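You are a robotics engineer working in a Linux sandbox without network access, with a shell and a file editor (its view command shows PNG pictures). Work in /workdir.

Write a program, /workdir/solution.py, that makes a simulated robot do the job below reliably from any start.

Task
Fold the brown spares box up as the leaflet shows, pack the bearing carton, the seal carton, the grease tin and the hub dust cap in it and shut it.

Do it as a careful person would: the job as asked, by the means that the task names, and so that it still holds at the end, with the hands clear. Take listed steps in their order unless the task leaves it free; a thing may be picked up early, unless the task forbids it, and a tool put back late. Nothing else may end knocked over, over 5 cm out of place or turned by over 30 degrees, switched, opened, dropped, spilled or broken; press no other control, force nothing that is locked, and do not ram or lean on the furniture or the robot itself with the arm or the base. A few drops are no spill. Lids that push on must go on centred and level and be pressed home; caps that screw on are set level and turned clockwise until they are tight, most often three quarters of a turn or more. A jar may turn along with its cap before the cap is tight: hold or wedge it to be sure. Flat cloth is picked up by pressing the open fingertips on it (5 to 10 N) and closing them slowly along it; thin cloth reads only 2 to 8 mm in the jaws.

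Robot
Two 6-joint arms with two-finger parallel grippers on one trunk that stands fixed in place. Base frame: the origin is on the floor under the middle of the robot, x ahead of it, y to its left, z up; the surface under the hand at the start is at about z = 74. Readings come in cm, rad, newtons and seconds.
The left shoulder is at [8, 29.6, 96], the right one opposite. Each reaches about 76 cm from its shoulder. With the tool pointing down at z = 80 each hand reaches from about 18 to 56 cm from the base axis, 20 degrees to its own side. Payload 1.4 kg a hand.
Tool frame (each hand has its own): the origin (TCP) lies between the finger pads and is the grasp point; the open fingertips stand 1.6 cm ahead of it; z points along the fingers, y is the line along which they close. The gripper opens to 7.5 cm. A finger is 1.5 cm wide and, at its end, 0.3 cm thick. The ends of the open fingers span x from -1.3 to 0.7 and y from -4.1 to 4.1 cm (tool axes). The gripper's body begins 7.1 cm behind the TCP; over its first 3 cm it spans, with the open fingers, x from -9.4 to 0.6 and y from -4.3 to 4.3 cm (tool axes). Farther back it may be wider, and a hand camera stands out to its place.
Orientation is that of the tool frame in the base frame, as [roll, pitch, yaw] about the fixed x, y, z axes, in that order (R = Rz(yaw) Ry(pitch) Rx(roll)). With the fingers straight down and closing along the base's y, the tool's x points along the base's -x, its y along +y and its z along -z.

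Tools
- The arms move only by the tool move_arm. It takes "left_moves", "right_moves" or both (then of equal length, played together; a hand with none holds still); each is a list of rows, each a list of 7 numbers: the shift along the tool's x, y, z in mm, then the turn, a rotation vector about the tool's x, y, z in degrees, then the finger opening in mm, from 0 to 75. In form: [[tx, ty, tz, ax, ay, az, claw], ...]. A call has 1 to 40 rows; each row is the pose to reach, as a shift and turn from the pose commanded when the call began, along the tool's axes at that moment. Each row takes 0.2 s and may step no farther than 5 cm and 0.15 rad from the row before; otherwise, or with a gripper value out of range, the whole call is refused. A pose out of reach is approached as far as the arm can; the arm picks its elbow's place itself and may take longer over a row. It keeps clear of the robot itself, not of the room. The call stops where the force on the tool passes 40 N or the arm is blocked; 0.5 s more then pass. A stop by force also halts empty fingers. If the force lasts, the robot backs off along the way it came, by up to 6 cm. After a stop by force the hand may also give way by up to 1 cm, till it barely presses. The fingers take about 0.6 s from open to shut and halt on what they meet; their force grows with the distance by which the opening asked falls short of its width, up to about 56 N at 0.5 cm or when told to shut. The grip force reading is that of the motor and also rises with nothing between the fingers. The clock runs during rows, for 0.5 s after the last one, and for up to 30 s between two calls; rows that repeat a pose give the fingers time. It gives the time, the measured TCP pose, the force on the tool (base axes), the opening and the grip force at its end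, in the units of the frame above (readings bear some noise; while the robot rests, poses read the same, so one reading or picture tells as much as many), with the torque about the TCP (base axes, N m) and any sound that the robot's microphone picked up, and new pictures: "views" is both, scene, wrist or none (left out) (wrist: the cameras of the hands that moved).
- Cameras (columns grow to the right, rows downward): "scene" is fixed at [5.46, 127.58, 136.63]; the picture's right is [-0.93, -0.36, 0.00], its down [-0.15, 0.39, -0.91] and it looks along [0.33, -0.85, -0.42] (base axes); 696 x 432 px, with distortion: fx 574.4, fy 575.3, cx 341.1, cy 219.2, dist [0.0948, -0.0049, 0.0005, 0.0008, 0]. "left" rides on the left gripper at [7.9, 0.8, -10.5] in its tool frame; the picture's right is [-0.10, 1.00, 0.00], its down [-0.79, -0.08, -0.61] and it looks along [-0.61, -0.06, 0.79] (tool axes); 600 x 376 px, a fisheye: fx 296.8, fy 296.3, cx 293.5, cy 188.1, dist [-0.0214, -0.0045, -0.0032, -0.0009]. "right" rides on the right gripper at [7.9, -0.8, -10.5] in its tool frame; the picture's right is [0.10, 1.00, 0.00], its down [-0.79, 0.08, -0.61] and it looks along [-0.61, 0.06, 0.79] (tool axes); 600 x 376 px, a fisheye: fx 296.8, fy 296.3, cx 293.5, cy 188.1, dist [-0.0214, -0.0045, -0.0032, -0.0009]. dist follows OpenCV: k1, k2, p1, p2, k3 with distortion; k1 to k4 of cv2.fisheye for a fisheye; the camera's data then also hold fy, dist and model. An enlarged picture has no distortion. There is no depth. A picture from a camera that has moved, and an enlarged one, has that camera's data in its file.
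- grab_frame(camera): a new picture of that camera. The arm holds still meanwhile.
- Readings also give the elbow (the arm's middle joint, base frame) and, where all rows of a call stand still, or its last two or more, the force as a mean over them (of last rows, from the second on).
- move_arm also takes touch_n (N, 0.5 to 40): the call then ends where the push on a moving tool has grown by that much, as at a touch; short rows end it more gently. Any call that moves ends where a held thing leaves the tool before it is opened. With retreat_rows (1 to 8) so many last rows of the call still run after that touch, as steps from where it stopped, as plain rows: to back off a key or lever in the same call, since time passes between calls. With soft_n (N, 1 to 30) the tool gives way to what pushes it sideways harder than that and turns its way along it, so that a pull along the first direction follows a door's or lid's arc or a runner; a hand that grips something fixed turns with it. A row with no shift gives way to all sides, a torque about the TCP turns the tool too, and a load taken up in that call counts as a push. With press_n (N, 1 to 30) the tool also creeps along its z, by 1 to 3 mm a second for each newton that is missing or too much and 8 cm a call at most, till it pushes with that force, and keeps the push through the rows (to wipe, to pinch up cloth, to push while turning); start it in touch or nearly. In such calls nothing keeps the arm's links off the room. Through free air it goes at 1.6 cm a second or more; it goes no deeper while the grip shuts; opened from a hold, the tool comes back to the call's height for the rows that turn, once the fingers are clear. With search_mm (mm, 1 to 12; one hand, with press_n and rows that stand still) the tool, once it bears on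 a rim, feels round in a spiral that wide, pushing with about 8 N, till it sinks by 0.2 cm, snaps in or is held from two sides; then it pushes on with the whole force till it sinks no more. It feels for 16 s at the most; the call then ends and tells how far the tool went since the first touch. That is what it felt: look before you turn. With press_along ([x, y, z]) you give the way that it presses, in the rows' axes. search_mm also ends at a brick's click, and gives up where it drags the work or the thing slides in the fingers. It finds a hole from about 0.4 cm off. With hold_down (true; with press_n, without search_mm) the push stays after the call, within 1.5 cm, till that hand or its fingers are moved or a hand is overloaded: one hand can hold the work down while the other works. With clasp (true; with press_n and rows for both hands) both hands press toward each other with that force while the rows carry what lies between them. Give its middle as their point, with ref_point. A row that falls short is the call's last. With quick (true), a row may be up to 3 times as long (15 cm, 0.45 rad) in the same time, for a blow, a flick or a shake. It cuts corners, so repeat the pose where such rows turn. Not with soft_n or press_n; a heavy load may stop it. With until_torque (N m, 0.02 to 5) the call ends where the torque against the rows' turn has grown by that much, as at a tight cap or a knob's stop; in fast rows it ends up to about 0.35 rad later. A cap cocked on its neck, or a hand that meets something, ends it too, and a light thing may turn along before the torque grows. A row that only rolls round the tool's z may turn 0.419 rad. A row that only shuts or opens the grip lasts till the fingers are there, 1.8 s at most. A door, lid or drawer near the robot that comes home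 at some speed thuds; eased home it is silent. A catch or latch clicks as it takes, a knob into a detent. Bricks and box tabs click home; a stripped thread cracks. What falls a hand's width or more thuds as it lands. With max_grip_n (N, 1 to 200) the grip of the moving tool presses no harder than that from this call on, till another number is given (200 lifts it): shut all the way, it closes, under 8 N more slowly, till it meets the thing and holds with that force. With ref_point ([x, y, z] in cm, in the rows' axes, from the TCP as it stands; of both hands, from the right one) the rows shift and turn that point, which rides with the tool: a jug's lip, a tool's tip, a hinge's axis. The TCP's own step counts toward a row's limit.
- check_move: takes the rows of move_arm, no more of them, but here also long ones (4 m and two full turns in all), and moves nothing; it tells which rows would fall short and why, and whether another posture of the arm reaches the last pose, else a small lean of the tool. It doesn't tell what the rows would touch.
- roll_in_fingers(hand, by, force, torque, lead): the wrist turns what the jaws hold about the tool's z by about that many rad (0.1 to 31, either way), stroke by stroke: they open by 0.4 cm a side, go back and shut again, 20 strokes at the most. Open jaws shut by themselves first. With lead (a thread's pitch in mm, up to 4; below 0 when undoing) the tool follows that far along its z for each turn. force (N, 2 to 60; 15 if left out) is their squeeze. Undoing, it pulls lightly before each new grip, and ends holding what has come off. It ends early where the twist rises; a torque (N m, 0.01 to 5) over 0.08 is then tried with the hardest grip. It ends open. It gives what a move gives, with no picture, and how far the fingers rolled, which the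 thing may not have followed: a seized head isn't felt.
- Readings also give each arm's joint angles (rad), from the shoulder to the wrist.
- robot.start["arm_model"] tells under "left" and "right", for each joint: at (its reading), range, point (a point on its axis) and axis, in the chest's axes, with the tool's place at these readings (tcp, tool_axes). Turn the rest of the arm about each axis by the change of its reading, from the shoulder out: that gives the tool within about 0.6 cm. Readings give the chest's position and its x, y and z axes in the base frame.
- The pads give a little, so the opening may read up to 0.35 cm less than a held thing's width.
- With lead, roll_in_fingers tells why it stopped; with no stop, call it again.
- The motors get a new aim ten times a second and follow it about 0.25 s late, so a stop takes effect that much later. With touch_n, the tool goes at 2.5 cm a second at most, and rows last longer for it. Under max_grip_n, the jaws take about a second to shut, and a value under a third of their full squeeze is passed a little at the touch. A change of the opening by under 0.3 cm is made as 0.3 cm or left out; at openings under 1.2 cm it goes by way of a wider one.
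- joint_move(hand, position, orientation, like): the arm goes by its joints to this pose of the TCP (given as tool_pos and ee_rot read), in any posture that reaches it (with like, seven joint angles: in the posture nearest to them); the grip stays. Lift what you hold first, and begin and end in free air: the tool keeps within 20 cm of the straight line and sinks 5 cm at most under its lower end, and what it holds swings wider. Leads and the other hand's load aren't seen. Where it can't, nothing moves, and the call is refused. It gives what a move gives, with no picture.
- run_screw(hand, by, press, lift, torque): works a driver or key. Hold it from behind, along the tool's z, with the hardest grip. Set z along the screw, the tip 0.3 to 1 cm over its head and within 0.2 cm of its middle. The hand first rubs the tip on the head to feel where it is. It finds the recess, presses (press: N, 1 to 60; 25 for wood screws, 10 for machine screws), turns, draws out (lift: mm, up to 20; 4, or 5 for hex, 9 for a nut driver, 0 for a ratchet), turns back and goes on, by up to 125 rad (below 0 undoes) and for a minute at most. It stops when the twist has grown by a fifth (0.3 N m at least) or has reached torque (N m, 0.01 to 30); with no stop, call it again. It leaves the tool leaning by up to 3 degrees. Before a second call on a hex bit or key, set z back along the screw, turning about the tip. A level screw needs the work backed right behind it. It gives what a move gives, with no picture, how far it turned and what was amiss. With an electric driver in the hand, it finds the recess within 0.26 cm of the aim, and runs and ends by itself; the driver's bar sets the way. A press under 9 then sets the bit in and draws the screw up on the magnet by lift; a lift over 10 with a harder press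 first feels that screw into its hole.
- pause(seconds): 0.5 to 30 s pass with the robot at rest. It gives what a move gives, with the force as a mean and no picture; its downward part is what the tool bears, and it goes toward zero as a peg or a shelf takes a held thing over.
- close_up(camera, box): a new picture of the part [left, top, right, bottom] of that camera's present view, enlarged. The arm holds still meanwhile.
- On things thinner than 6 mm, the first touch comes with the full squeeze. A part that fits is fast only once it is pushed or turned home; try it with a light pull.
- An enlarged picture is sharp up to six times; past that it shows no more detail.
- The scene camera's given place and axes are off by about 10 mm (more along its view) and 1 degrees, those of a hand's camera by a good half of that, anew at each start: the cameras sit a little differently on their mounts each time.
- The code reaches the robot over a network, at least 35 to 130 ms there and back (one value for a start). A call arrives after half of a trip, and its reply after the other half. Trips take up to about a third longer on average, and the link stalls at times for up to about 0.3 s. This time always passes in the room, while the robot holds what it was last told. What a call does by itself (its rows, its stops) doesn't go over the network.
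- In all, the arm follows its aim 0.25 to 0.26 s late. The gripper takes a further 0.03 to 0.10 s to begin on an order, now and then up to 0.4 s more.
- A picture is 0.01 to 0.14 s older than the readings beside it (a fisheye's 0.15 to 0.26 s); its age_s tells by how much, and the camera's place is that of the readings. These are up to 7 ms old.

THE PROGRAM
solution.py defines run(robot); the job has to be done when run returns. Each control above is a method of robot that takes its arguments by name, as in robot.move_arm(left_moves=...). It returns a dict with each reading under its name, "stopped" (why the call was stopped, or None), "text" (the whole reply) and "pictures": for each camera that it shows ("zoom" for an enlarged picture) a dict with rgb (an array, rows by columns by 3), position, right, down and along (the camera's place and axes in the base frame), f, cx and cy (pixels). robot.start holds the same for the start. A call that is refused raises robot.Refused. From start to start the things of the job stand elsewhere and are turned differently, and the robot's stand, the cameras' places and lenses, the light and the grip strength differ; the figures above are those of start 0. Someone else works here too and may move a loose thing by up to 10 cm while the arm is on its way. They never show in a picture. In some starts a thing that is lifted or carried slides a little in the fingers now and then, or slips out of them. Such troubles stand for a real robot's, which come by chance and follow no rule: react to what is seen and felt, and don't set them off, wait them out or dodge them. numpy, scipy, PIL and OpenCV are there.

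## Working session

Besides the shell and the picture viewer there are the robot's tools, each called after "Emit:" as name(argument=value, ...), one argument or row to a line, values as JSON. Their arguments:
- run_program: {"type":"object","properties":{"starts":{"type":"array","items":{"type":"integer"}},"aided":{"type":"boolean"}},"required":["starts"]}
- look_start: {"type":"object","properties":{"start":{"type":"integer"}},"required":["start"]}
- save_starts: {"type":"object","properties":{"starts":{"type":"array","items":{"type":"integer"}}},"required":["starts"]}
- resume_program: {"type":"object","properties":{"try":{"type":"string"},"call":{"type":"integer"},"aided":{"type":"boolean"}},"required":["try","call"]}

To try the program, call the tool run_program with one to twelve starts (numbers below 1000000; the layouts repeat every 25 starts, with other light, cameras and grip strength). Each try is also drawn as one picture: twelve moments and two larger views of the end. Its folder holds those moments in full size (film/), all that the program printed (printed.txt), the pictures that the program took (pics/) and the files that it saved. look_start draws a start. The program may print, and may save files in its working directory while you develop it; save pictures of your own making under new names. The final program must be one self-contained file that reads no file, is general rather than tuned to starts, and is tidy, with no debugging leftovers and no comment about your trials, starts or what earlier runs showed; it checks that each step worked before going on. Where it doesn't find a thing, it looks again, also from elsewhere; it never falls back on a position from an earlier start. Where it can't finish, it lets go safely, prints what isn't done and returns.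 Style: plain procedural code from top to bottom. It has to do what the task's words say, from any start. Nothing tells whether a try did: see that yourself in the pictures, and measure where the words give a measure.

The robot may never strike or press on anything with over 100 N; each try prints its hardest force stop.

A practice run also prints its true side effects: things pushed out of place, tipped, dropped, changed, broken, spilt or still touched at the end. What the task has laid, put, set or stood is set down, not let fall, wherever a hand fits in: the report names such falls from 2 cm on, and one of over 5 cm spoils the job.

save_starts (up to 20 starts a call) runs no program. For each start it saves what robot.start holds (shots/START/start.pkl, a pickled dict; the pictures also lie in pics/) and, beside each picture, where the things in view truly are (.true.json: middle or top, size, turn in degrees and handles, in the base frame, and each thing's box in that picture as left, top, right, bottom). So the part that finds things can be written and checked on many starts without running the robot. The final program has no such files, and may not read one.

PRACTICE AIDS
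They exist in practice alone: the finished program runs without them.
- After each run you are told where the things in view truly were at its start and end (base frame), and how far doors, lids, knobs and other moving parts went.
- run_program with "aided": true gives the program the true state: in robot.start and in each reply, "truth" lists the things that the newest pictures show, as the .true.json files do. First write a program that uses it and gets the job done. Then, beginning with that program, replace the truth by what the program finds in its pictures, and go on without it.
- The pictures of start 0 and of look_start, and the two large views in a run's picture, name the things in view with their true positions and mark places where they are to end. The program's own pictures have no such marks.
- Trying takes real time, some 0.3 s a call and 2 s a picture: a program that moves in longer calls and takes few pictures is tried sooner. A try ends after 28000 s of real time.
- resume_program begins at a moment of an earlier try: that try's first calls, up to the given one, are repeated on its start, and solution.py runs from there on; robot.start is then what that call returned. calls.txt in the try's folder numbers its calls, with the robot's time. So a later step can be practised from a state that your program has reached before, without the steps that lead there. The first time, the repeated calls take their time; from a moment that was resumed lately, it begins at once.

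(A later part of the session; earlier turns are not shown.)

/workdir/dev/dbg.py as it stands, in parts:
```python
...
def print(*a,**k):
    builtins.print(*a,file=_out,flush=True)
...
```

```bash
cd /workdir && cat src/e_run.py
```

```text
# ---------------------------------------------------------------- carrying the parts

def part_grip(place, heading, lean):
    """Pose of jaws round a part that lies on the table, the fingers leaning toward a heading."""
    return backed(pose([place[0], place[1], TABLE + 0.85 + 0.005 * lean], about(Z, heading) @ about(Y, -lean) @ DOWN), 1.1)


def grip_room(hand, tool, dots):
    """How well a grip suits an arm, the way in and out and the room for the open fingers counted."""
    fingers = finger_balls(7.2)
    spare = min(np.min(cdist(carry(backed(tool, back), fingers[:, :3]), dots).min(1) - fingers[:, 3]) for back in (0, 2, 4))
    return min(3, 4 * (spare + 0.5), *(room(hand, near, dots) for near in (tool, raised(tool, 3), backed(tool, 7))))


def best_grip(name):
    """The margin, heading and lean of the best grip on a part."""
    part = PARTS[name]
    hand, place, dots = part["hand"], part["place"], obstacles()
    dots = np.vstack([dots[0], dots[(np.linalg.norm(dots[:, :2] - place[:2], axis=1) < 30) & (dots[:, 2] > TABLE + 0.5)]])
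    home, grips = bearing(hand, place), []
    faces = place[2] + np.arange(0, 360, 90) if part["square"] else home + np.arange(-90, 91, 30)
    for face, askew, lean in product(faces, (0, 10, -10, 18, -18) if part["square"] else (0,), (12, 20, 30, 40, 48)):
        aside = abs(wrap(face + askew - home))
        if aside < 100:
            margin = grip_room(hand, part_grip(place, face + askew, lean), dots)
            grips.append((margin - 0.03 * lean - 0.1 * abs(askew) - 0.005 * aside, margin, face + askew, lean))
    return max(grips)[1:]


def pull_in(name):
    """Press on a part that is too far to grip and slide it toward the shoulder."""
    part, dots = PARTS[name], obstacles()
    hand, top = part["hand"], np.r_[part["place"][:2], TABLE + part["height"]]
    inward = -about(Z, bearing(hand, top)) @ X
    poses = [hand_pose(hand, top + 0.5 * inward, lean, 0, roll) for lean in (40, 48, 58, 68) for roll in (0, 90, -90)]
    tool = max(poses, key=lambda tool: min(2, room(hand, tool, dots), room(hand, raised(tool, 3), dots)))
    end = pose(10 * inward) @ tool
    swing(hand, raised(tool, 3), 0)
    go({hand: [tool, (tool, 0, -5 * Z), (tool, 0, 2 * inward - 5 * Z), end, (end, 0, 0 * Z), raised(end, 4)]}, speed=5)
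    part["place"][:2] += 8 * inward[:2]


def take(name):
    """Go to a part, looking as the hand comes near, and grip it. Gives the grip's heading and lean."""
    part = PARTS[name]
    hand, tool = part["hand"], None
    to_rest(OTHER[hand])
    for _ in range(6):
        if tool is None:
            far = span(hand, part["place"])
            tool = backed(part_grip(part["place"], bearing(hand, part["place"]), np.clip(2.2 * (far - 38), 8, 48)), 12 + max(far - 66, 0))
        swing(hand, tool, 75, rest=2)
        if not sight_part(name, hand):
            raise Failed(f"the {name} is not where it was")
        STATE["taking"] = name
        margin, heading, lean = best_grip(name)
        STATE["taking"] = None
        print(f"  grip {name} {margin:.1f} {wrap(heading - bearing(hand, part['place'])):.0f} {lean}")  # dev
        grip = part_grip(part["place"], heading, lean)
        if margin < 0 and span(hand, part["place"]) > 55:
            pull_in(name)
            tool = None
        elif margin < -2:
            raise Failed(f"there is no room to grip the {name}")
        elif np.all(np.less(gap(tool, backed(grip, 7)), (2, 0.2))):
            go({hand: [backed(grip, 3), grip]}, speed=6, rest=1)
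            go({hand: [(grip, 0)]}, speed=30, rest=4, max_grip_n=20)
            if not holds(name):
                raise Failed(f"the grip missed the {name}")
            return heading, lean
        else:
            tool = backed(grip, 7)
    raise Failed(f"the {name} could not be reached")


def holds(name):
    return -0.5 < opening(PARTS[name]["hand"]) - PARTS[name]["width"] < 1.0


def set_down(name, tool):
    hand = PARTS[name]["hand"]
    go({hand: [raised(tool, 1)]}, speed=6)
    go({hand: [(tool, 0, -3 * Z)]}, speed=3, rest=2)
    held = holds(name)
    go({hand: [(tool, min(10 * PARTS[name]["width"] + 8, 75), 0 * Z)]}, speed=30, rest=2)
    go({hand: [raised(tool, 8 if span(hand, tool[:3, 3]) < 55 else 4)]})
    ARM[hand]["load"] = np.zeros((0, 4))
    if not held:
        raise Failed(f"the {name} slipped out of the fingers")


def carry_part(name, goal, height):
    """Carry a gripped part at a height to a pose and set it down; if the way is barred, put it back."""
    part, hand = PARTS[name], PARTS[name]["hand"]
    grip = ARM[hand]["aim"]
    corners = carry(inverse(grip), part_corners(name, part["place"])[::1 if part["square"] else 3])
    ARM[hand]["load"], STATE["taking"] = np.c_[corners, np.full(len(corners), 0.3)], name
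    try:
        go({hand: [raised(grip, height if span(hand, part["place"]) < 55 else 3)]})
        swing(hand, raised(goal, height), rest=2)
        if holds(name) and height > 5:
            check_box(hand)
    except Failed:
        if holds(name):
            swing(hand, raised(grip, height))
            set_down(name, grip)
        raise
    finally:
        STATE["taking"] = None
    if not holds(name):
        raise Failed(f"the {name} slipped out of the fingers")
    set_down(name, goal)
    moved = goal @ inverse(grip) @ on_table(*part["place"])
    part["place"] = np.array([moved[0, 3], moved[1, 3], np.degrees(np.arctan2(moved[1, 0], moved[0, 0]))])


def park(name):
    """Set a part down beside the robot, out of the way of the folding and within easy reach."""
    part, hand = PARTS[name], PARTS[name]["hand"]
    if SIDE[hand] * part["place"][1] > 46 and span(hand, part["place"]) < 48:
        return
    lean = take(name)[1]
    STATE["taking"], spots = name, []
    dots = obstacles()
    for spot in product(np.arange(24, 50, 2), SIDE[hand] * np.arange(48, 59, 2)):
        tool = part_grip(spot, bearing(hand, spot), lean)
        bare = min(cdist([spot], dots[:, :2]).min() - 8, STATE["busy"].query(spot)[0] - 5, 48 - span(hand, spot))
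        spots.append((min(bare, 1) + min(room(hand, tool, dots), 2) - 0.02 * np.linalg.norm(spot - part["place"][:2]), spot))
    spot = max(spots)[1]
    print("  park", name, np.round(max(spots)[0], 1), np.array(spot))  # dev
    carry_part(name, part_grip(spot, bearing(hand, spot), lean), 3.5)


def pack(name):
    """Set a part down in its quarter of the floor: the front hand fills the front row, the other the back row."""
    part, hand = PARTS[name], PARTS[name]["hand"]
    at = carry(inverse(box_frame()), np.r_[part["place"][:2], TABLE])
    inside = abs(at[0]) < 6 and -6.2 < at[1] < 6.5
    try:
        lean = take(name)[1]
    except Failed:
        if not inside or not sight_part(name, hand):
            raise
        back_off()
        part["packed"] = True
        return
    in_front = hand == BOX["hands"][0]
    column = sum(other["hand"] == hand and "packed" in other for other in PARTS.values())
    spot = carry(box_frame(), [7 * column - 3.5, -3.8 if in_front else 3.4, 0])
    way = from_box(Y if in_front else -X)
    goal = part_grip(spot, np.degrees(np.arctan2(way[1], way[0])), lean)
    below = [other["height"] for other in PARTS.values() if "packed" in other and np.linalg.norm(other["place"][:2] - spot[:2]) < 5.3]
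    carry_part(name, raised(goal, 0.3 + max(below, default=0)), 7.5)
    part["packed"] = True


def move_part(name, step):
    """Do a step with a part; after a mishap find the box and the parts again and start the step anew."""
    for _ in range(5):
        try:
            return step(name)
        except Failed as failure:
            print(f"Trying again: {failure}.")
            back_off()
            look()
            survey()
    raise Failed(f"the {name} could not be moved")


# ---------------------------------------------------------------- the steps of the leaflet

# Where the box lies (x, y, turn) for each step, for a lid that lies to the right.
FOR_SIDES, FOR_FRONT, FOR_WINGS, FOR_LID = (42, -3, 134), (40, 4.5, 167), (30.3, 18, 226), (39, 2.5, 202)
EARS = ("near back ear", "near front ear", "far front ear", "far back ear")


def stand_up(name, station):
    """Fold a side wall or a lid wing upright. Like each step below, it does one thing and tells whether all was done already."""
    angle = BOX["angles"][name]
    if angle > 82:
        return True
    if not is_at(station):
        slide_to(station)
    elif angle < 16:
        pinch_up(name)
    else:
        crease(name, 24 if name.endswith("side") else 20)


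def lift_edge(name, station):
    if BOX["angles"]["inner wall" if name == "wall top" else name] > 16:
        return True
    if not is_at(station):
        slide_to(station)
    else:
        pinch_up(name)


def fold_ears():
    names = [name for name in EARS if BOX["angles"][name] < 55]
    if not names:
        return True
    if not is_at(FOR_FRONT):
        slide_to(FOR_FRONT)
    elif names == [EARS[-1]]:
        turn_ears(names, BOX["hands"][1])
    else:
        turn_ears([name for name in names if name != EARS[-1]], BOX["hands"][0])


def fold_front():
    if BOX["angles"]["front wall"] > 82 and BOX["angles"]["wall top"] > 70:
        return True
    if not is_at(FOR_FRONT):
        slide_to(FOR_FRONT)
    elif BOX["angles"]["front wall"] < 25:
        raise_front()
    else:
        roll_over()


def fold_back():
    if BOX["angles"]["back wall"] > 12 and BOX["angles"]["lid flap"] > 35:
        return True
    if not is_at(FOR_LID):
        slide_to(FOR_LID)
    else:
        raise_lid()


def shut():
    if BOX["angles"]["back wall"] > 80 and BOX["angles"]["back wall"] + BOX["angles"]["lid"] > 175:
        return True
    if not is_at(FOR_LID):
        slide_to(FOR_LID)
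    else:
        shut_lid()


def work(what, panels, step, *arguments):
    """Go on with a step, looking at the box and the panels after each move, until it is seen to be done."""
    for _ in range(9):
        try:
            if step(*arguments):
                mark(what)  # dev
                return
        except Failed as failure:
            print(f"Trying again: {failure}.")
            back_off()
        look(*panels)
    raise Failed(f"{what} could not be done")


def do_job():
    calibrate()
    survey()
    mark("survey")  # dev
    for i, name in enumerate(sorted(PARTS, key=lambda name: -PARTS[name]["place"][1])):
        PARTS[name]["hand"] = HANDS[i // 2]
    for name in sorted(PARTS, key=lambda name: -abs(PARTS[name]["place"][1])):
        move_part(name, park)
    look()
    mark("parked")  # dev
    for side in ("near", "far"):
        work(f"the {side} side wall", (f"{side} side", f"{side} front ear", f"{side} back ear"), stand_up, f"{side} side", FOR_SIDES)
    work("lifting the inner wall", ("inner wall",), lift_edge, "wall top", FOR_SIDES)
    work("the ears", EARS, fold_ears)
    work("the front wall", ("front wall", "inner wall"), fold_front)
    for name in ("far lid wing", "near lid wing"):
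        work(f"the {name}", (name,), stand_up, name, FOR_WINGS)
    work("lifting the flap", ("lid flap",), lift_edge, "lid flap", FOR_LID)
    work("the back wall", ("back wall", "lid", "lid flap"), fold_back)
    for name in sorted(PARTS, key=lambda name: BOX["hands"].index(PARTS[name]["hand"])):
        move_part(name, pack)
    look("back wall", "lid", "lid flap")
    mark("packed")  # dev
    work("shutting the lid", ("back wall", "lid", "lid flap"), shut)


def run(robot):
    start_arms(robot)
    try:
        do_job()
        print("The box is folded, packed and shut.")
    except Failed as failure:
        print(f"Not finished: {failure}.")
        back_off()
    for hand in HANDS:
        try:
            to_rest(hand)
        except Failed as failure:
            print(f"The {hand} hand stays where it is: {failure}.")
```

```bash
cd /workdir && cat dev/dbg.py; for f in dev/build.sh dev/dry dev/o dev/z dev/zc dev/coll.py dev/e14.py; do echo "--- $f"; cat $f; done; ls runs | tail -5; ls runs/$(ls runs | tail -1)
```

```text
# ---- development hooks
import pickle, time
LOG=[]
_call=call
def call(name,**a):
    r=_call(name,**a)
    STATE['n']=STATE.get('n',0)+1
    for l in r.get('text','').splitlines():
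        if any(k in l.lower() for k in ('sound','heard','click','thud')): print('  ~',STATE['n'],l[:120])
    LOG.append(dict(n=STATE['n'],name=name,args=a,r=r,aim={h:ARM[h]['aim'] for h in HANDS},cmd={h:ARM[h]['command'] for h in HANDS},tool={h:tool_now(h) for h in HANDS},cams={c:camera_now(c) for c in ('scene',)+HANDS} if 'mount' in ARM['right'] else None,box=pickle.loads(pickle.dumps(BOX))))
    return r
def _state():
    return dict(ARM=ARM,BOX=BOX,STATE={k:v for k,v in STATE.items() if k!='robot'},pictures=STATE['robot'].start['pictures'])
def mark(name):
    pickle.dump(_state(),open(f'mark_{name}.pkl','wb')); print('MARK',name,'call',STATE['n'],'t',STATE['reading']['time_s'])
def restore(robot,run,name):
    d=pickle.load(open(f'/workdir/runs/{run}/mark_{name}.pkl','rb'))
    ARM.update(d['ARM']); BOX.update(d['BOX']); STATE.update(d['STATE']); STATE['robot']=robot
    robot.start['pictures']=d['pictures']; BOX.setdefault('angles',dict.fromkeys(PANELS,0.0))
    for h in HANDS: ARM[h].setdefault('push',np.zeros(3)); ARM[h].setdefault('touch',1.6*Z); ARM[h].setdefault('load',np.zeros((0,4)))
def save(): pickle.dump(dict(log=LOG,start=STATE['robot'].start,**_state()),open('log.pkl','wb'))
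SHORT={'right front ear':'RFe','left front ear':'LFe','right back ear':'RBe','left back ear':'LBe','right side':'R','left side':'L','front wall':'F','wall top':'top','inner wall':'inn','back wall':'B','lid':'lid','lid flap':'flap','left lid wing':'Lw','right lid wing':'Rw'}
def truth_line(r):
    t=r.get('truth') or []
    if isinstance(t,dict): t=t['things']
    o=[]
    for x in t:
        if x['name']=='brown spares box': o.insert(0,f"box {x['centre'][0]},{x['centre'][1]},{x['yaw']:.0f}"+(f" tilt {x['tilt']}" if x['tilt'] else ''))
        elif x['name'][17:] in SHORT and abs(x['now'])>1.5: o.append(f"{SHORT[x['name'][17:]]}={x['now']:.0f}")
    return ' '.join(o)
def tell(label='',who=HANDS,cam='scene'):
    r=call('grab_frame',camera=cam); R=STATE['reading']
    F=inverse(box_frame()); f=lambda v:np.round(v,1).tolist()
    def one(h):
        q=read_joints(h); tau=STIFFNESS*(joint_angles(h,ARM[h]['command'])-q); w=np.array([1/.5,1/1.4,1/.9,1/.12,1/.09,1/.09])
        force=np.linalg.lstsq(leverage(h,q,ARM[h]['touch'])*w[:,None],tau*w,rcond=None)[0]
        T=F@tool_now(h)
        g=lambda v,n:' '.join(f'{x:.{n}f}' for x in v)
        return f"{h[0]} tip({g(carry(T,ARM[h]['touch']),2)}) rot({g(np.degrees(turn_vector(T[:3,:3]@(F@ARM[h]['aim'])[:3,:3].T)),0)}) F({g(F[:3,:3]@force,0)}) o{R[h+'_opening']} g{R[h+'_finger_force']:.0f}"
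    STATE['truth']=r.get('truth')
    print(f"[{STATE['n']}] {label}: {truth_line(r)} |",*[one(h) for h in HANDS if h in who and tool_now(h)[2,3]<92])
    return r

def adopt(gauge=(0.8,-0.1)):
    """take place and angles from the last truth"""
    if DRY: return
    t=STATE['truth']; t=t['things'] if isinstance(t,dict) else t
    for x in t:
        if x['name']=='brown spares box': BOX['place']=np.array([x['centre'][0]+gauge[0],x['centre'][1]+gauge[1],x['yaw']])
        elif x['name'][17:] in PANELS: BOX['angles'][x['name'][17:]]=x['now']
import builtins
_out=open('out.txt','w')
def print(*a,**k):
    builtins.print(*a,file=_out,flush=True)
_play=play
def play(tracks,**o):
    ok=_play(tracks,**o)
    if not ok and STATE.get('strict',True): raise Failed('cut short')
    return ok
def peek(hand,at,r=2.0):
    """zoom round a box-frame point"""
    return enlarge(hand,carry(box_frame(),[np.add(at,[a,b,c]) for a in(-r,r) for b in(-r,r) for c in (-r/2,r/2)]))
import os,sys
sys.path.insert(0,'/workdir/dev')
import coll
DRY=os.environ.get('DRY')
def audit(tracks):
    n=max(map(len,tracks.values())); worst={}
    def note(k,v):
        if v<worst.get(k[0],(1e9,))[0]: worst[k[0]]=(round(float(v),2),k[1])
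    for i in range(0,n):
        c={}
        for h in HANDS:
            q,g=(tracks[h][min(i,len(tracks[h])-1)][:2] if h in tracks else (ARM[h]['q'],ARM[h]['grip']))
            c[h]=a=coll.capsules(globals(),h,q,g/10)
            if h in tracks:
                m=np.minimum(q-JOINT_RANGE[:,0],JOINT_RANGE[:,1]-q); note(('slack',f'{h[0]} J{m.argmin()+1} row{i}/{n}'),m.min())
                d=coll.platform(a); note(('body',f'{h[0]} {coll.NAMES[a[3][d.argmin()]]} row{i}/{n}'),d.min())
                w=true_tool(h,q,0)@inverse(chain(h,q)[0]); d=np.minimum(carry(w,a[0])[:,2],carry(w,a[1])[:,2])-a[2]-TABLE; d[a[3]==0]=99
                note(('table',f'{h[0]} {coll.NAMES[a[3][d.argmin()]]} row{i}/{n}'),d.min())
        d=coll.arm_arm(c['left'],c['right']); a,b=np.unravel_index(d.argmin(),d.shape)
        note(('arms',f"{coll.NAMES[c['left'][3][a]]}-{coll.NAMES[c['right'][3][b]]} row{i}/{n}"),d.min())
    bad={k:v for k,v in worst.items() if v[0]<dict(slack=0.08,body=3,table=0.5,arms=3)[k]}
    if bad:
        f=sys._getframe(1); where=[]
        while f:
            if f.f_code.co_name not in('play','go','swing','<module>','audit') and 'solution' in f.f_code.co_filename: where.append(f'{f.f_code.co_name}:{f.f_lineno}')
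            f=f.f_back
        print('  ! '+' '.join(where[:2]),bad)
_play2=play
def play(tracks,**o):
    if DRY: audit(tracks)
    return _play2(tracks,**o)
if DRY:
    print=builtins.print
    def call(name,**a):
        R=dict(STATE['reading'],stopped=None,text='')
        for h in HANDS:
            T=chain(h,ARM[h]['q'])[0]
            R.update({h+'_tool_pos':T[:3,3],h+'_ee_rot':Rotation.from_matrix(T[:3,:3]).as_euler('xyz'),h+'_opening':ARM[h]['grip']/10})
        R['time_s']=R['time_s']+0.6+0.2*len(a.get('left_moves') or a.get('right_moves') or [])
        STATE['reading']=R; return R
    tell=peek=snap=mark=save=sight_blank=lambda *a,**k:None
def look(label='',who=''):
    tell(label,who); adopt()
def show(w): print('  way',w['hand'],w['toward'].astype(int).tolist(),w['lean'],w['shift'],round(w['margin'],1))
def lift(name):
    w=way_to_pinch(name,BOX['place']); print(name); show(w)
    pinch_up(name,w); look('lifted')
def bend(name,most):
    w=way_to_bend(name,BOX['place'],most); print(name); show(w)
    grip_and_bend(name,w,most); let_spring(name,w,most); look('bent')
def home():
    for h in HANDS: swing(h,rest_pose(h))
--- dev/build.sh
#!/bin/bash
# build.sh exp.py  -> solution.py with dev hooks ; build.sh final -> clean
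cd /workdir
if [ "$1" = final ]; then cat src/*.py | grep -v "# dev$" > solution.py; else cat src/*.py dev/dbg.py "$1" > solution.py; fi
python3 -m py_compile solution.py && cat src/*.py > dev/sol.py
--- dev/dry
#!/bin/bash
# dev/dry exp.py : build and dry-run
cd /workdir; dev/build.sh $1 && cd /tmp && DRY=1 python3 -c "
import runpy,types
g=runpy.run_path('/workdir/solution.py'); g['run'](types.SimpleNamespace(start={})); print('dry end t',round(g['run'].__globals__['STATE']['reading']['time_s']))" 2>&1 | uniq | grep -v 'end of its reach' | cut -c1-230 | tail -${2:-25}
--- dev/o
#!/bin/bash
for d in $(ls -dt /workdir/runs/* | head -${1:-1} | tac); do echo $d; cut -c1-${W:-300} $d/out.txt; done
--- dev/z
#!/usr/bin/env python3
# dev/z [cols] [scale] [first] [last] [kind]: montage of pictures of the last run
import sys,glob,os,pickle,numpy as np,cv2
sys.path.insert(0,'/workdir/dev')
a=sys.argv[1:]+[None]*6
d=max(glob.glob('/workdir/runs/*'),key=os.path.getmtime) if not a[5] else glob.glob('/workdir/runs/'+a[5]+'*')[0]
L=pickle.load(open(d+'/log.pkl','rb'))['log']
cols=int(a[0] or 4); W=int(a[1] or 400); kind=a[4] or 'zoom'
ims=[]
for e in L:
    if not(int(a[2] or 0)<=e['n']<=int(a[3] or 9999)): continue
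    for k,p in (e['r'].get('pictures') or {}).items():
        if k in kind.split(','):
            im=p['rgb']; s=min(W/im.shape[1],W*.75/im.shape[0]); im=cv2.resize(im,None,fx=s,fy=s,interpolation=cv2.INTER_AREA)
            im=np.ascontiguousarray(im); cv2.putText(im,str(e['n']),(3,14),0,0.5,(255,255,0),1); ims.append(im)
h=max(i.shape[0] for i in ims); w=max(i.shape[1] for i in ims); rows=(len(ims)+cols-1)//cols
o=np.zeros((h*rows,w*cols,3),np.uint8)
for k,i in enumerate(ims): o[h*(k//cols):h*(k//cols)+i.shape[0],w*(k%cols):w*(k%cols)+i.shape[1]]=i
cv2.imwrite('/tmp/a.png',o[...,::-1]); print(len(ims),o.shape)
--- dev/zc
#!/usr/bin/env python3
# dev/zc cols first last [halfwidth cm] [x y z box frame] : crops of scene pictures round the box, last run
import sys,glob,os,pickle,numpy as np,cv2
sys.path.insert(0,'/workdir/dev')
from sol import *
a=sys.argv[1:]
d=max(glob.glob('/workdir/runs/*'),key=os.path.getmtime)
L=pickle.load(open(d+'/log.pkl','rb'))['log']
cols=int(a[0]); r=float(a[3]) if len(a)>3 else 20; at=[float(v) for v in a[4:7]] if len(a)>4 else [0,0,4]
ims=[]; W=1320//cols
for e in L:
    if not(int(a[1])<=e['n']<=int(a[2])): continue
    p=(e['r'].get('pictures') or {}).get('scene')
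    if p is None: continue
    P=carry(on_table(*e['box']['place']),at); C=e['cams']['scene']
    u,v=project(p,C,P); s=p['f']*r/np.linalg.norm(P-C[:3,3])
    k=W/(2*s); M=np.array([[k,0,W/2-k*u],[0,k,W*.375-k*v]])
    im=cv2.warpAffine(p['rgb'],M,(W,int(W*.75)),flags=cv2.INTER_CUBIC); cv2.putText(im,str(e['n']),(3,14),0,0.5,(255,255,0),1); ims.append(im)
h,w=ims[0].shape[:2]; rows=(len(ims)+cols-1)//cols
o=np.zeros((h*rows,w*cols,3),np.uint8)
for k,i in enumerate(ims): o[h*(k//cols):h*(k//cols)+h,w*(k%cols):w*(k%cols)+w]=i
cv2.imwrite('/tmp/a.png',o[...,::-1]); print(len(ims),o.shape)
--- dev/coll.py
"""capsule model of the arms (dev only)"""
import numpy as np
def capsules(S,hand,q,o):
    T,ax=S['chain'](hand,q); carry=S['carry']; h=o/2
    c=lambda p:carry(T,p)
    W=c([-4.4,0,-16.63]); out=ax[4][1]*S['SIDE'][hand]
    caps=[]
    for s in(-1,1):
        caps+=[(c([0,s*(h+.3),1.0]),c([-0.6,s*(h+1),-6]),0.7,0),(c([-4.4,s*(h+.4),-2.6]),c([-8.4,s*(h+1),-5.2]),1.0,1)]
    for x in(-0.8,-8): caps.append((c([x,-4,-7.8]),c([x,4,-7.8]),1.3,2))
    caps+=[(c([-4.4,0,-9]),W,3.0,3),(c([0,0,-11]),c([8.3,0,-11.5]),1.8,4),(W,W+6*out,4.0,5),(W,ax[3][0],3.2,6),(ax[3][0],ax[2][0],3.8,7),(ax[2][0],ax[1][0],4.8,8)]
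    return np.array([k[0] for k in caps]),np.array([k[1] for k in caps]),np.array([k[2] for k in caps]),np.array([k[3] for k in caps])
NAMES='tip plate rail motor camera housing link fore upper'.split()
def pts(c,n=7):
    s=np.linspace(0,1,n)[None,:,None]
    return c[0][:,None]*(1-s)+c[1][:,None]*s
def arm_arm(a,b):
    A,B=pts(a),pts(b)
    return np.linalg.norm(A[:,None,:,None]-B[None,:,None,:],axis=-1).min((2,3))-a[2][:,None]-b[2][None]
def platform(a,front=15.5,top=89.5,low=83):
    A=pts(a)[:-1]
    d=np.stack([np.maximum(A[...,0]-front,0),np.maximum(np.abs(A[...,1])-48,0),np.maximum(np.maximum(A[...,2]-top,low-A[...,2]),0)],-1)
    return np.linalg.norm(d,axis=-1).min(1)-a[2][:-1]
--- dev/e14.py
def shut_lid():
    F=box_frame()[:3,:3]; fwd=-F[:,1]
    wb=dict(out=Y,toward=-X,lean=25,shift=0); wf=dict(out=Y,toward=-X,lean=0,shift=0)
    def behind(y,z,tilt,width=0,push=0): return astride(wb,np.array([0,y,z]),tilt,inner_tip(wb,width)),10*width,push*fwd
    def backing(y,tilt,push=0): return astride(wb,np.array([0,y,3.4]),tilt,inner_tip(wb,7.3)*[1,-1,1]),73,push*fwd
    def fork(e,f,push=0,a=1.5,b=3.0,up=0):
        fr=panel_frames({**BOX['angles'],'back wall':90,'lid':90-e,'lid flap':f})
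        U,L=carry(fr['lid'],[0,31.75-a,-0.16]),carry(fr['lid flap'],[0,31.75+b,-0.16]); v=U-L; w=np.linalg.norm(v)-0.32
        return raised(astride(wf,L,np.degrees(np.arctan2(v[2],v[1])),inner_tip(wf,w)),up),10*w,push*F@fr['lid flap'][:3,2]
    stop=astride(wf,np.array([0,-9.6,3.5]),55)
    ARM['left']['touch']=ARM['right']['touch']=1.6*Z
    swing('left',raised(backed(stop,4),5),0); swing('right',behind(33,11,-52)[0],0)
    go({'left':[backed(stop,3),stop],'right':[behind(28,7.5,-66),behind(19,7.5,-70)]})
    go({'left':[(stop,0,0*Z),(stop,0,-1.5*fwd)],'right':[behind(14,8.5,-68,0,2),behind(9.2,10,-68,0,2)]},speed=6,rest=1); tell('up')
    go({'right':[backing(12,-68,1)]},speed=6,rest=1); tell('open')
    go({'right':[backing(9.6,-66,2)]},speed=4,rest=1); tell('in')
    go({'right':[backing(9.5,-44,2)]},speed=4,rest=1); tell('fork'); peek('scene',(0,0,6),16)
    mark('b')
    go({'left':[(backed(stop,6),40,0*Z),(raised(backed(stop,6),11),40),fork(36,50,up=3)]}); tell('above')
    for e,f,p in ((27,52,0),(25,78,2.5),(21,100,5),(19,110,6),(12,108,5)):
        go({'left':[fork(e,f,p)],'right':[backing(9.5,-44,1+0.6*p)]},speed=4,rest=1); tell(f'e{e} f{f}')
        if f>=100: peek('scene',(0,-8,7),7)
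    mark('c')
    def top(z,tilt,w,down): return astride(wf,np.array([0,-6.5,z]),tilt,inner_tip(wf,w)*[1,-1,1]),10*w,-down*Z
    go({'left':[top(8.9,20,3.6,1)],'right':[backing(9.5,-44,1)]},speed=4,rest=1); tell('turned')
    go({'left':[top(7,0,3.6,3),top(5.8,0,3.6,8)]},speed=4,rest=3); tell('pressed')
    mark('d')
    go({'left':[top(6,0,3.6,0),top(22,0,3.6,0)],'right':[behind(7,10,-44,7.3),behind(14,17,-44,7.3)]}); look('free')
    call('pause',seconds=10); look('later'); peek('scene',(0,0,6),16)
def run(robot):
    restore(robot,'054_start8','a'); STATE['strict']=False
    try:
        shut_lid()
    except Failed as e: print('FAILED',e)
    finally: save()
051_start8
052_start8
053_start8
054_start8
055_start8
calls.txt
film
film.png
log.pkl
mark_b.pkl
mark_c.pkl
mark_d.pkl
out.txt
pics
printed.txt
solution.py
```

```bash
cd /workdir && python3 -c "
import pickle,json
d=pickle.load(open('runs/055_start8/log.pkl','rb'))
for e in d['log']:
    t=e['r'].get('truth')
    if t:
        print(e['name']); print(type(t))
        for x in (t['things'] if isinstance(t,dict) else t): print(x)
        break
print(d['log'][0]['r']['text'])
print([k for k in d['log'][0]['r']])
"; ls shots/8 shots/8/*; du -sh runs; df -h /workdir | tail -1; ls -la runs/054_start8 | head -20
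```

```text
move_arm
<class 'list'>
{'name': 'brown spares box', 'centre': [38.3, 2.5, 74.1], 'size': [17.3, 18.3, 0.3], 'yaw': -158.0, 'tilt': 0, 'foot_top_z': [74.0, 74.3]}
{'name': 'brown spares box inside', 'top': [38.4, 2.3, 74.3], 'size': [14.6, 14.6], 'yaw': -158.0}
{'name': 'seal carton', 'centre': [33.3, 5.1, 75.2], 'size': [5.6, 5.6, 1.8], 'yaw': -159.0, 'tilt': 0, 'foot_top_z': [74.3, 76.1]}
{'name': 'grease tin', 'centre': [42.6, 1.0, 75.3], 'size': [5.0, 5.0, 2.1], 'yaw': 43.0, 'tilt': 0, 'foot_top_z': [74.3, 76.4]}
{'name': 'hub dust cap', 'centre': [36.1, -2.2, 75.4], 'size': [5.0, 5.0, 2.2], 'yaw': -113.0, 'tilt': 0, 'foot_top_z': [74.3, 76.5]}
{'name': 'brown spares box wall top', 'centre': [35.0, 10.7, 79.5], 'moves': 'turns', 'axis': [0.93, 0.37, 0.0], 'pivot': [34.9, 11.0, 79.4], 'now': 81.1, 'shut_open': [90.0, 0.0]}
{'name': 'brown spares box front wall', 'centre': [34.9, 11.0, 76.8], 'moves': 'turns', 'axis': [0.93, 0.37, 0.0], 'pivot': [34.9, 11.0, 74.1], 'now': 89.5, 'shut_open': [90.0, 0.0]}
{'name': 'brown spares box left side', 'centre': [46.4, 5.7, 76.8], 'moves': 'turns', 'axis': [0.37, -0.93, 0.0], 'pivot': [46.3, 5.7, 74.1], 'now': 88.6, 'shut_open': [90.0, 0.0]}
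{'name': 'brown spares box right side', 'centre': [30.2, -0.8, 76.8], 'moves': 'turns', 'axis': [-0.37, 0.93, 0.0], 'pivot': [30.3, -0.8, 74.1], 'now': 88.6, 'shut_open': [90.0, 0.0]}
{'name': 'brown spares box right lid wing', 'centre': [37.8, -18.2, 84.1], 'handles': [[37.7, -17.9, 86.1]], 'moves': 'turns', 'axis': [-0.26, 0.66, -0.7], 'pivot': [38.2, -19.3, 82.4], 'now': 90.3, 'shut_open': [90.0, 0.0]}
{'name': 'brown spares box lid flap', 'centre': [48.0, -21.7, 90.7], 'handles': [[48.0, -21.6, 92.2]], 'moves': 'turns', 'axis': [-0.93, -0.37, 0.0], 'pivot': [48.1, -21.9, 88.5], 'now': 50.9, 'shut_open': [90.0, 0.0]}
{'name': 'brown spares box left back ear', 'centre': [47.2, -4.0, 76.9], 'handles': [[45.2, -5.2, 75.9]], 'moves': 'turns', 'axis': [-0.02, -0.01, -1.0], 'pivot': [49.7, -2.5, 76.9], 'now': 81.0, 'shut_open': [90.0, 0.0]}
{'name': 'brown spares box right back ear', 'centre': [36.4, -8.3, 76.9], 'handles': [[38.6, -7.8, 76.5]], 'moves': 'turns', 'axis': [-0.02, -0.01, 1.0], 'pivot': [33.5, -9.0, 76.9], 'now': 81.0, 'shut_open': [90.0, 0.0]}
{'name': 'brown spares box back wall', 'centre': [42.6, -8.3, 75.2], 'moves': 'turns', 'axis': [-0.93, -0.37, 0.0], 'pivot': [41.7, -6.0, 74.1], 'now': 23.7, 'shut_open': [90.0, 0.0]}
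{'name': 'brown spares box lid', 'centre': [45.8, -16.3, 82.4], 'moves': 'turns', 'axis': [-0.93, -0.37, 0.0], 'pivot': [43.5, -10.5, 76.3], 'now': 21.1, 'shut_open': [90.0, 0.0]}
{'name': 'brown spares box left lid wing', 'centre': [53.0, -12.0, 84.1], 'handles': [[53.0, -11.8, 86.1]], 'moves': 'turns', 'axis': [0.26, -0.66, 0.7], 'pivot': [53.4, -13.2, 82.4], 'now': 88.2, 'shut_open': [90.0, 0.0]}
time_s: 841.9
left_tool_pos: [33.2, 15.82, 84.7]
left_ee_rot: [-2.211, 0.002, -2.799]
left_wrist_force: [0.8, 2.4, 2.8]
left_torque: [0.1, 0.07, 0.01]
left_opening: 0.0
left_finger_force: 5.2
left_joint angles: [0.005, 0.253, 0.0, 2.485, -0.028, 0.717, 0.545]
left_elbow: [14.58, 30.0, 121.59]
right_tool_pos: [29.19, -35.68, 99.61]
right_ee_rot: [3.125, -0.052, 2.88]
right_wrist_force: [7.2, -0.5, 2.5]
right_torque: [0.04, -0.05, -0.06]
right_opening: 5.59
right_finger_force: 0.1
right_joint angles: [-0.253, 0.087, 0.0, 1.681, 1.426, 1.553, 0.007]
right_elbow: [10.2, -31.12, 122.29]
left joints allow a turn about the tool's z of: [2.793, -1.571]
chest position: [-0.01, -0.01, 95.99]
chest axes: [[1.0, 0.0, 0.0], [0.0, 1.0, 0.0], [0.0, 0.0, 1.0]]
['stopped', 'text', 'time_s', 'left_tool_pos', 'left_ee_rot', 'left_wrist_force', 'left_torque', 'left_opening', 'left_finger_force', 'left_joint angles', 'left_elbow', 'right_tool_pos', 'right_ee_rot', 'right_wrist_force', 'right_torque', 'right_opening', 'right_finger_force', 'right_joint angles', 'right_elbow', "left joints allow a turn about the tool's z of", 'chest position', 'chest axes', 'truth', 'pictures']
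shots/8/start.pkl

shots/8:
pics
start.pkl

shots/8/pics:
000_left.json
000_left.png
000_left.true.json
000_right.json
000_right.png
000_right.true.json
000_scene.json
000_scene.png
000_scene.true.json
1.7G	runs
/dev/vda        252G  3.1G   79G   4% /
total 52096
drwxr-xr-x  4 agent agent     4096 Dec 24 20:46 .
drwxr-xr-x 57 agent agent     4096 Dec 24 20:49 ..
-rw-r--r--  1 agent agent     9987 Jan  1  1970 calls.txt
drwxr-xr-x  2 agent agent     4096 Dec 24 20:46 film
-rw-r--r--  1 agent agent  1438011 Jan  1  1970 film.png
-rw-r--r--  1 agent agent 40214329 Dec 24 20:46 log.pkl
-rw-r--r--  1 agent agent  2317999 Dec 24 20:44 mark_a.pkl
-rw-r--r--  1 agent agent  2317712 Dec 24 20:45 mark_b.pkl
-rw-r--r--  1 agent agent  2317908 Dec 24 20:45 mark_c.pkl
-rw-r--r--  1 agent agent  2317953 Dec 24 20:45 mark_d.pkl
-rw-r--r--  1 agent agent  2317619 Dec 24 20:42 mark_r.pkl
-rw-r--r--  1 agent agent     7205 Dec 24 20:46 out.txt
drwxr-xr-x  2 agent agent     4096 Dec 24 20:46 pics
-rw-r--r--  1 agent agent        0 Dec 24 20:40 printed.txt
-rw-r--r--  1 agent agent    58782 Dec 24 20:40 solution.py
```

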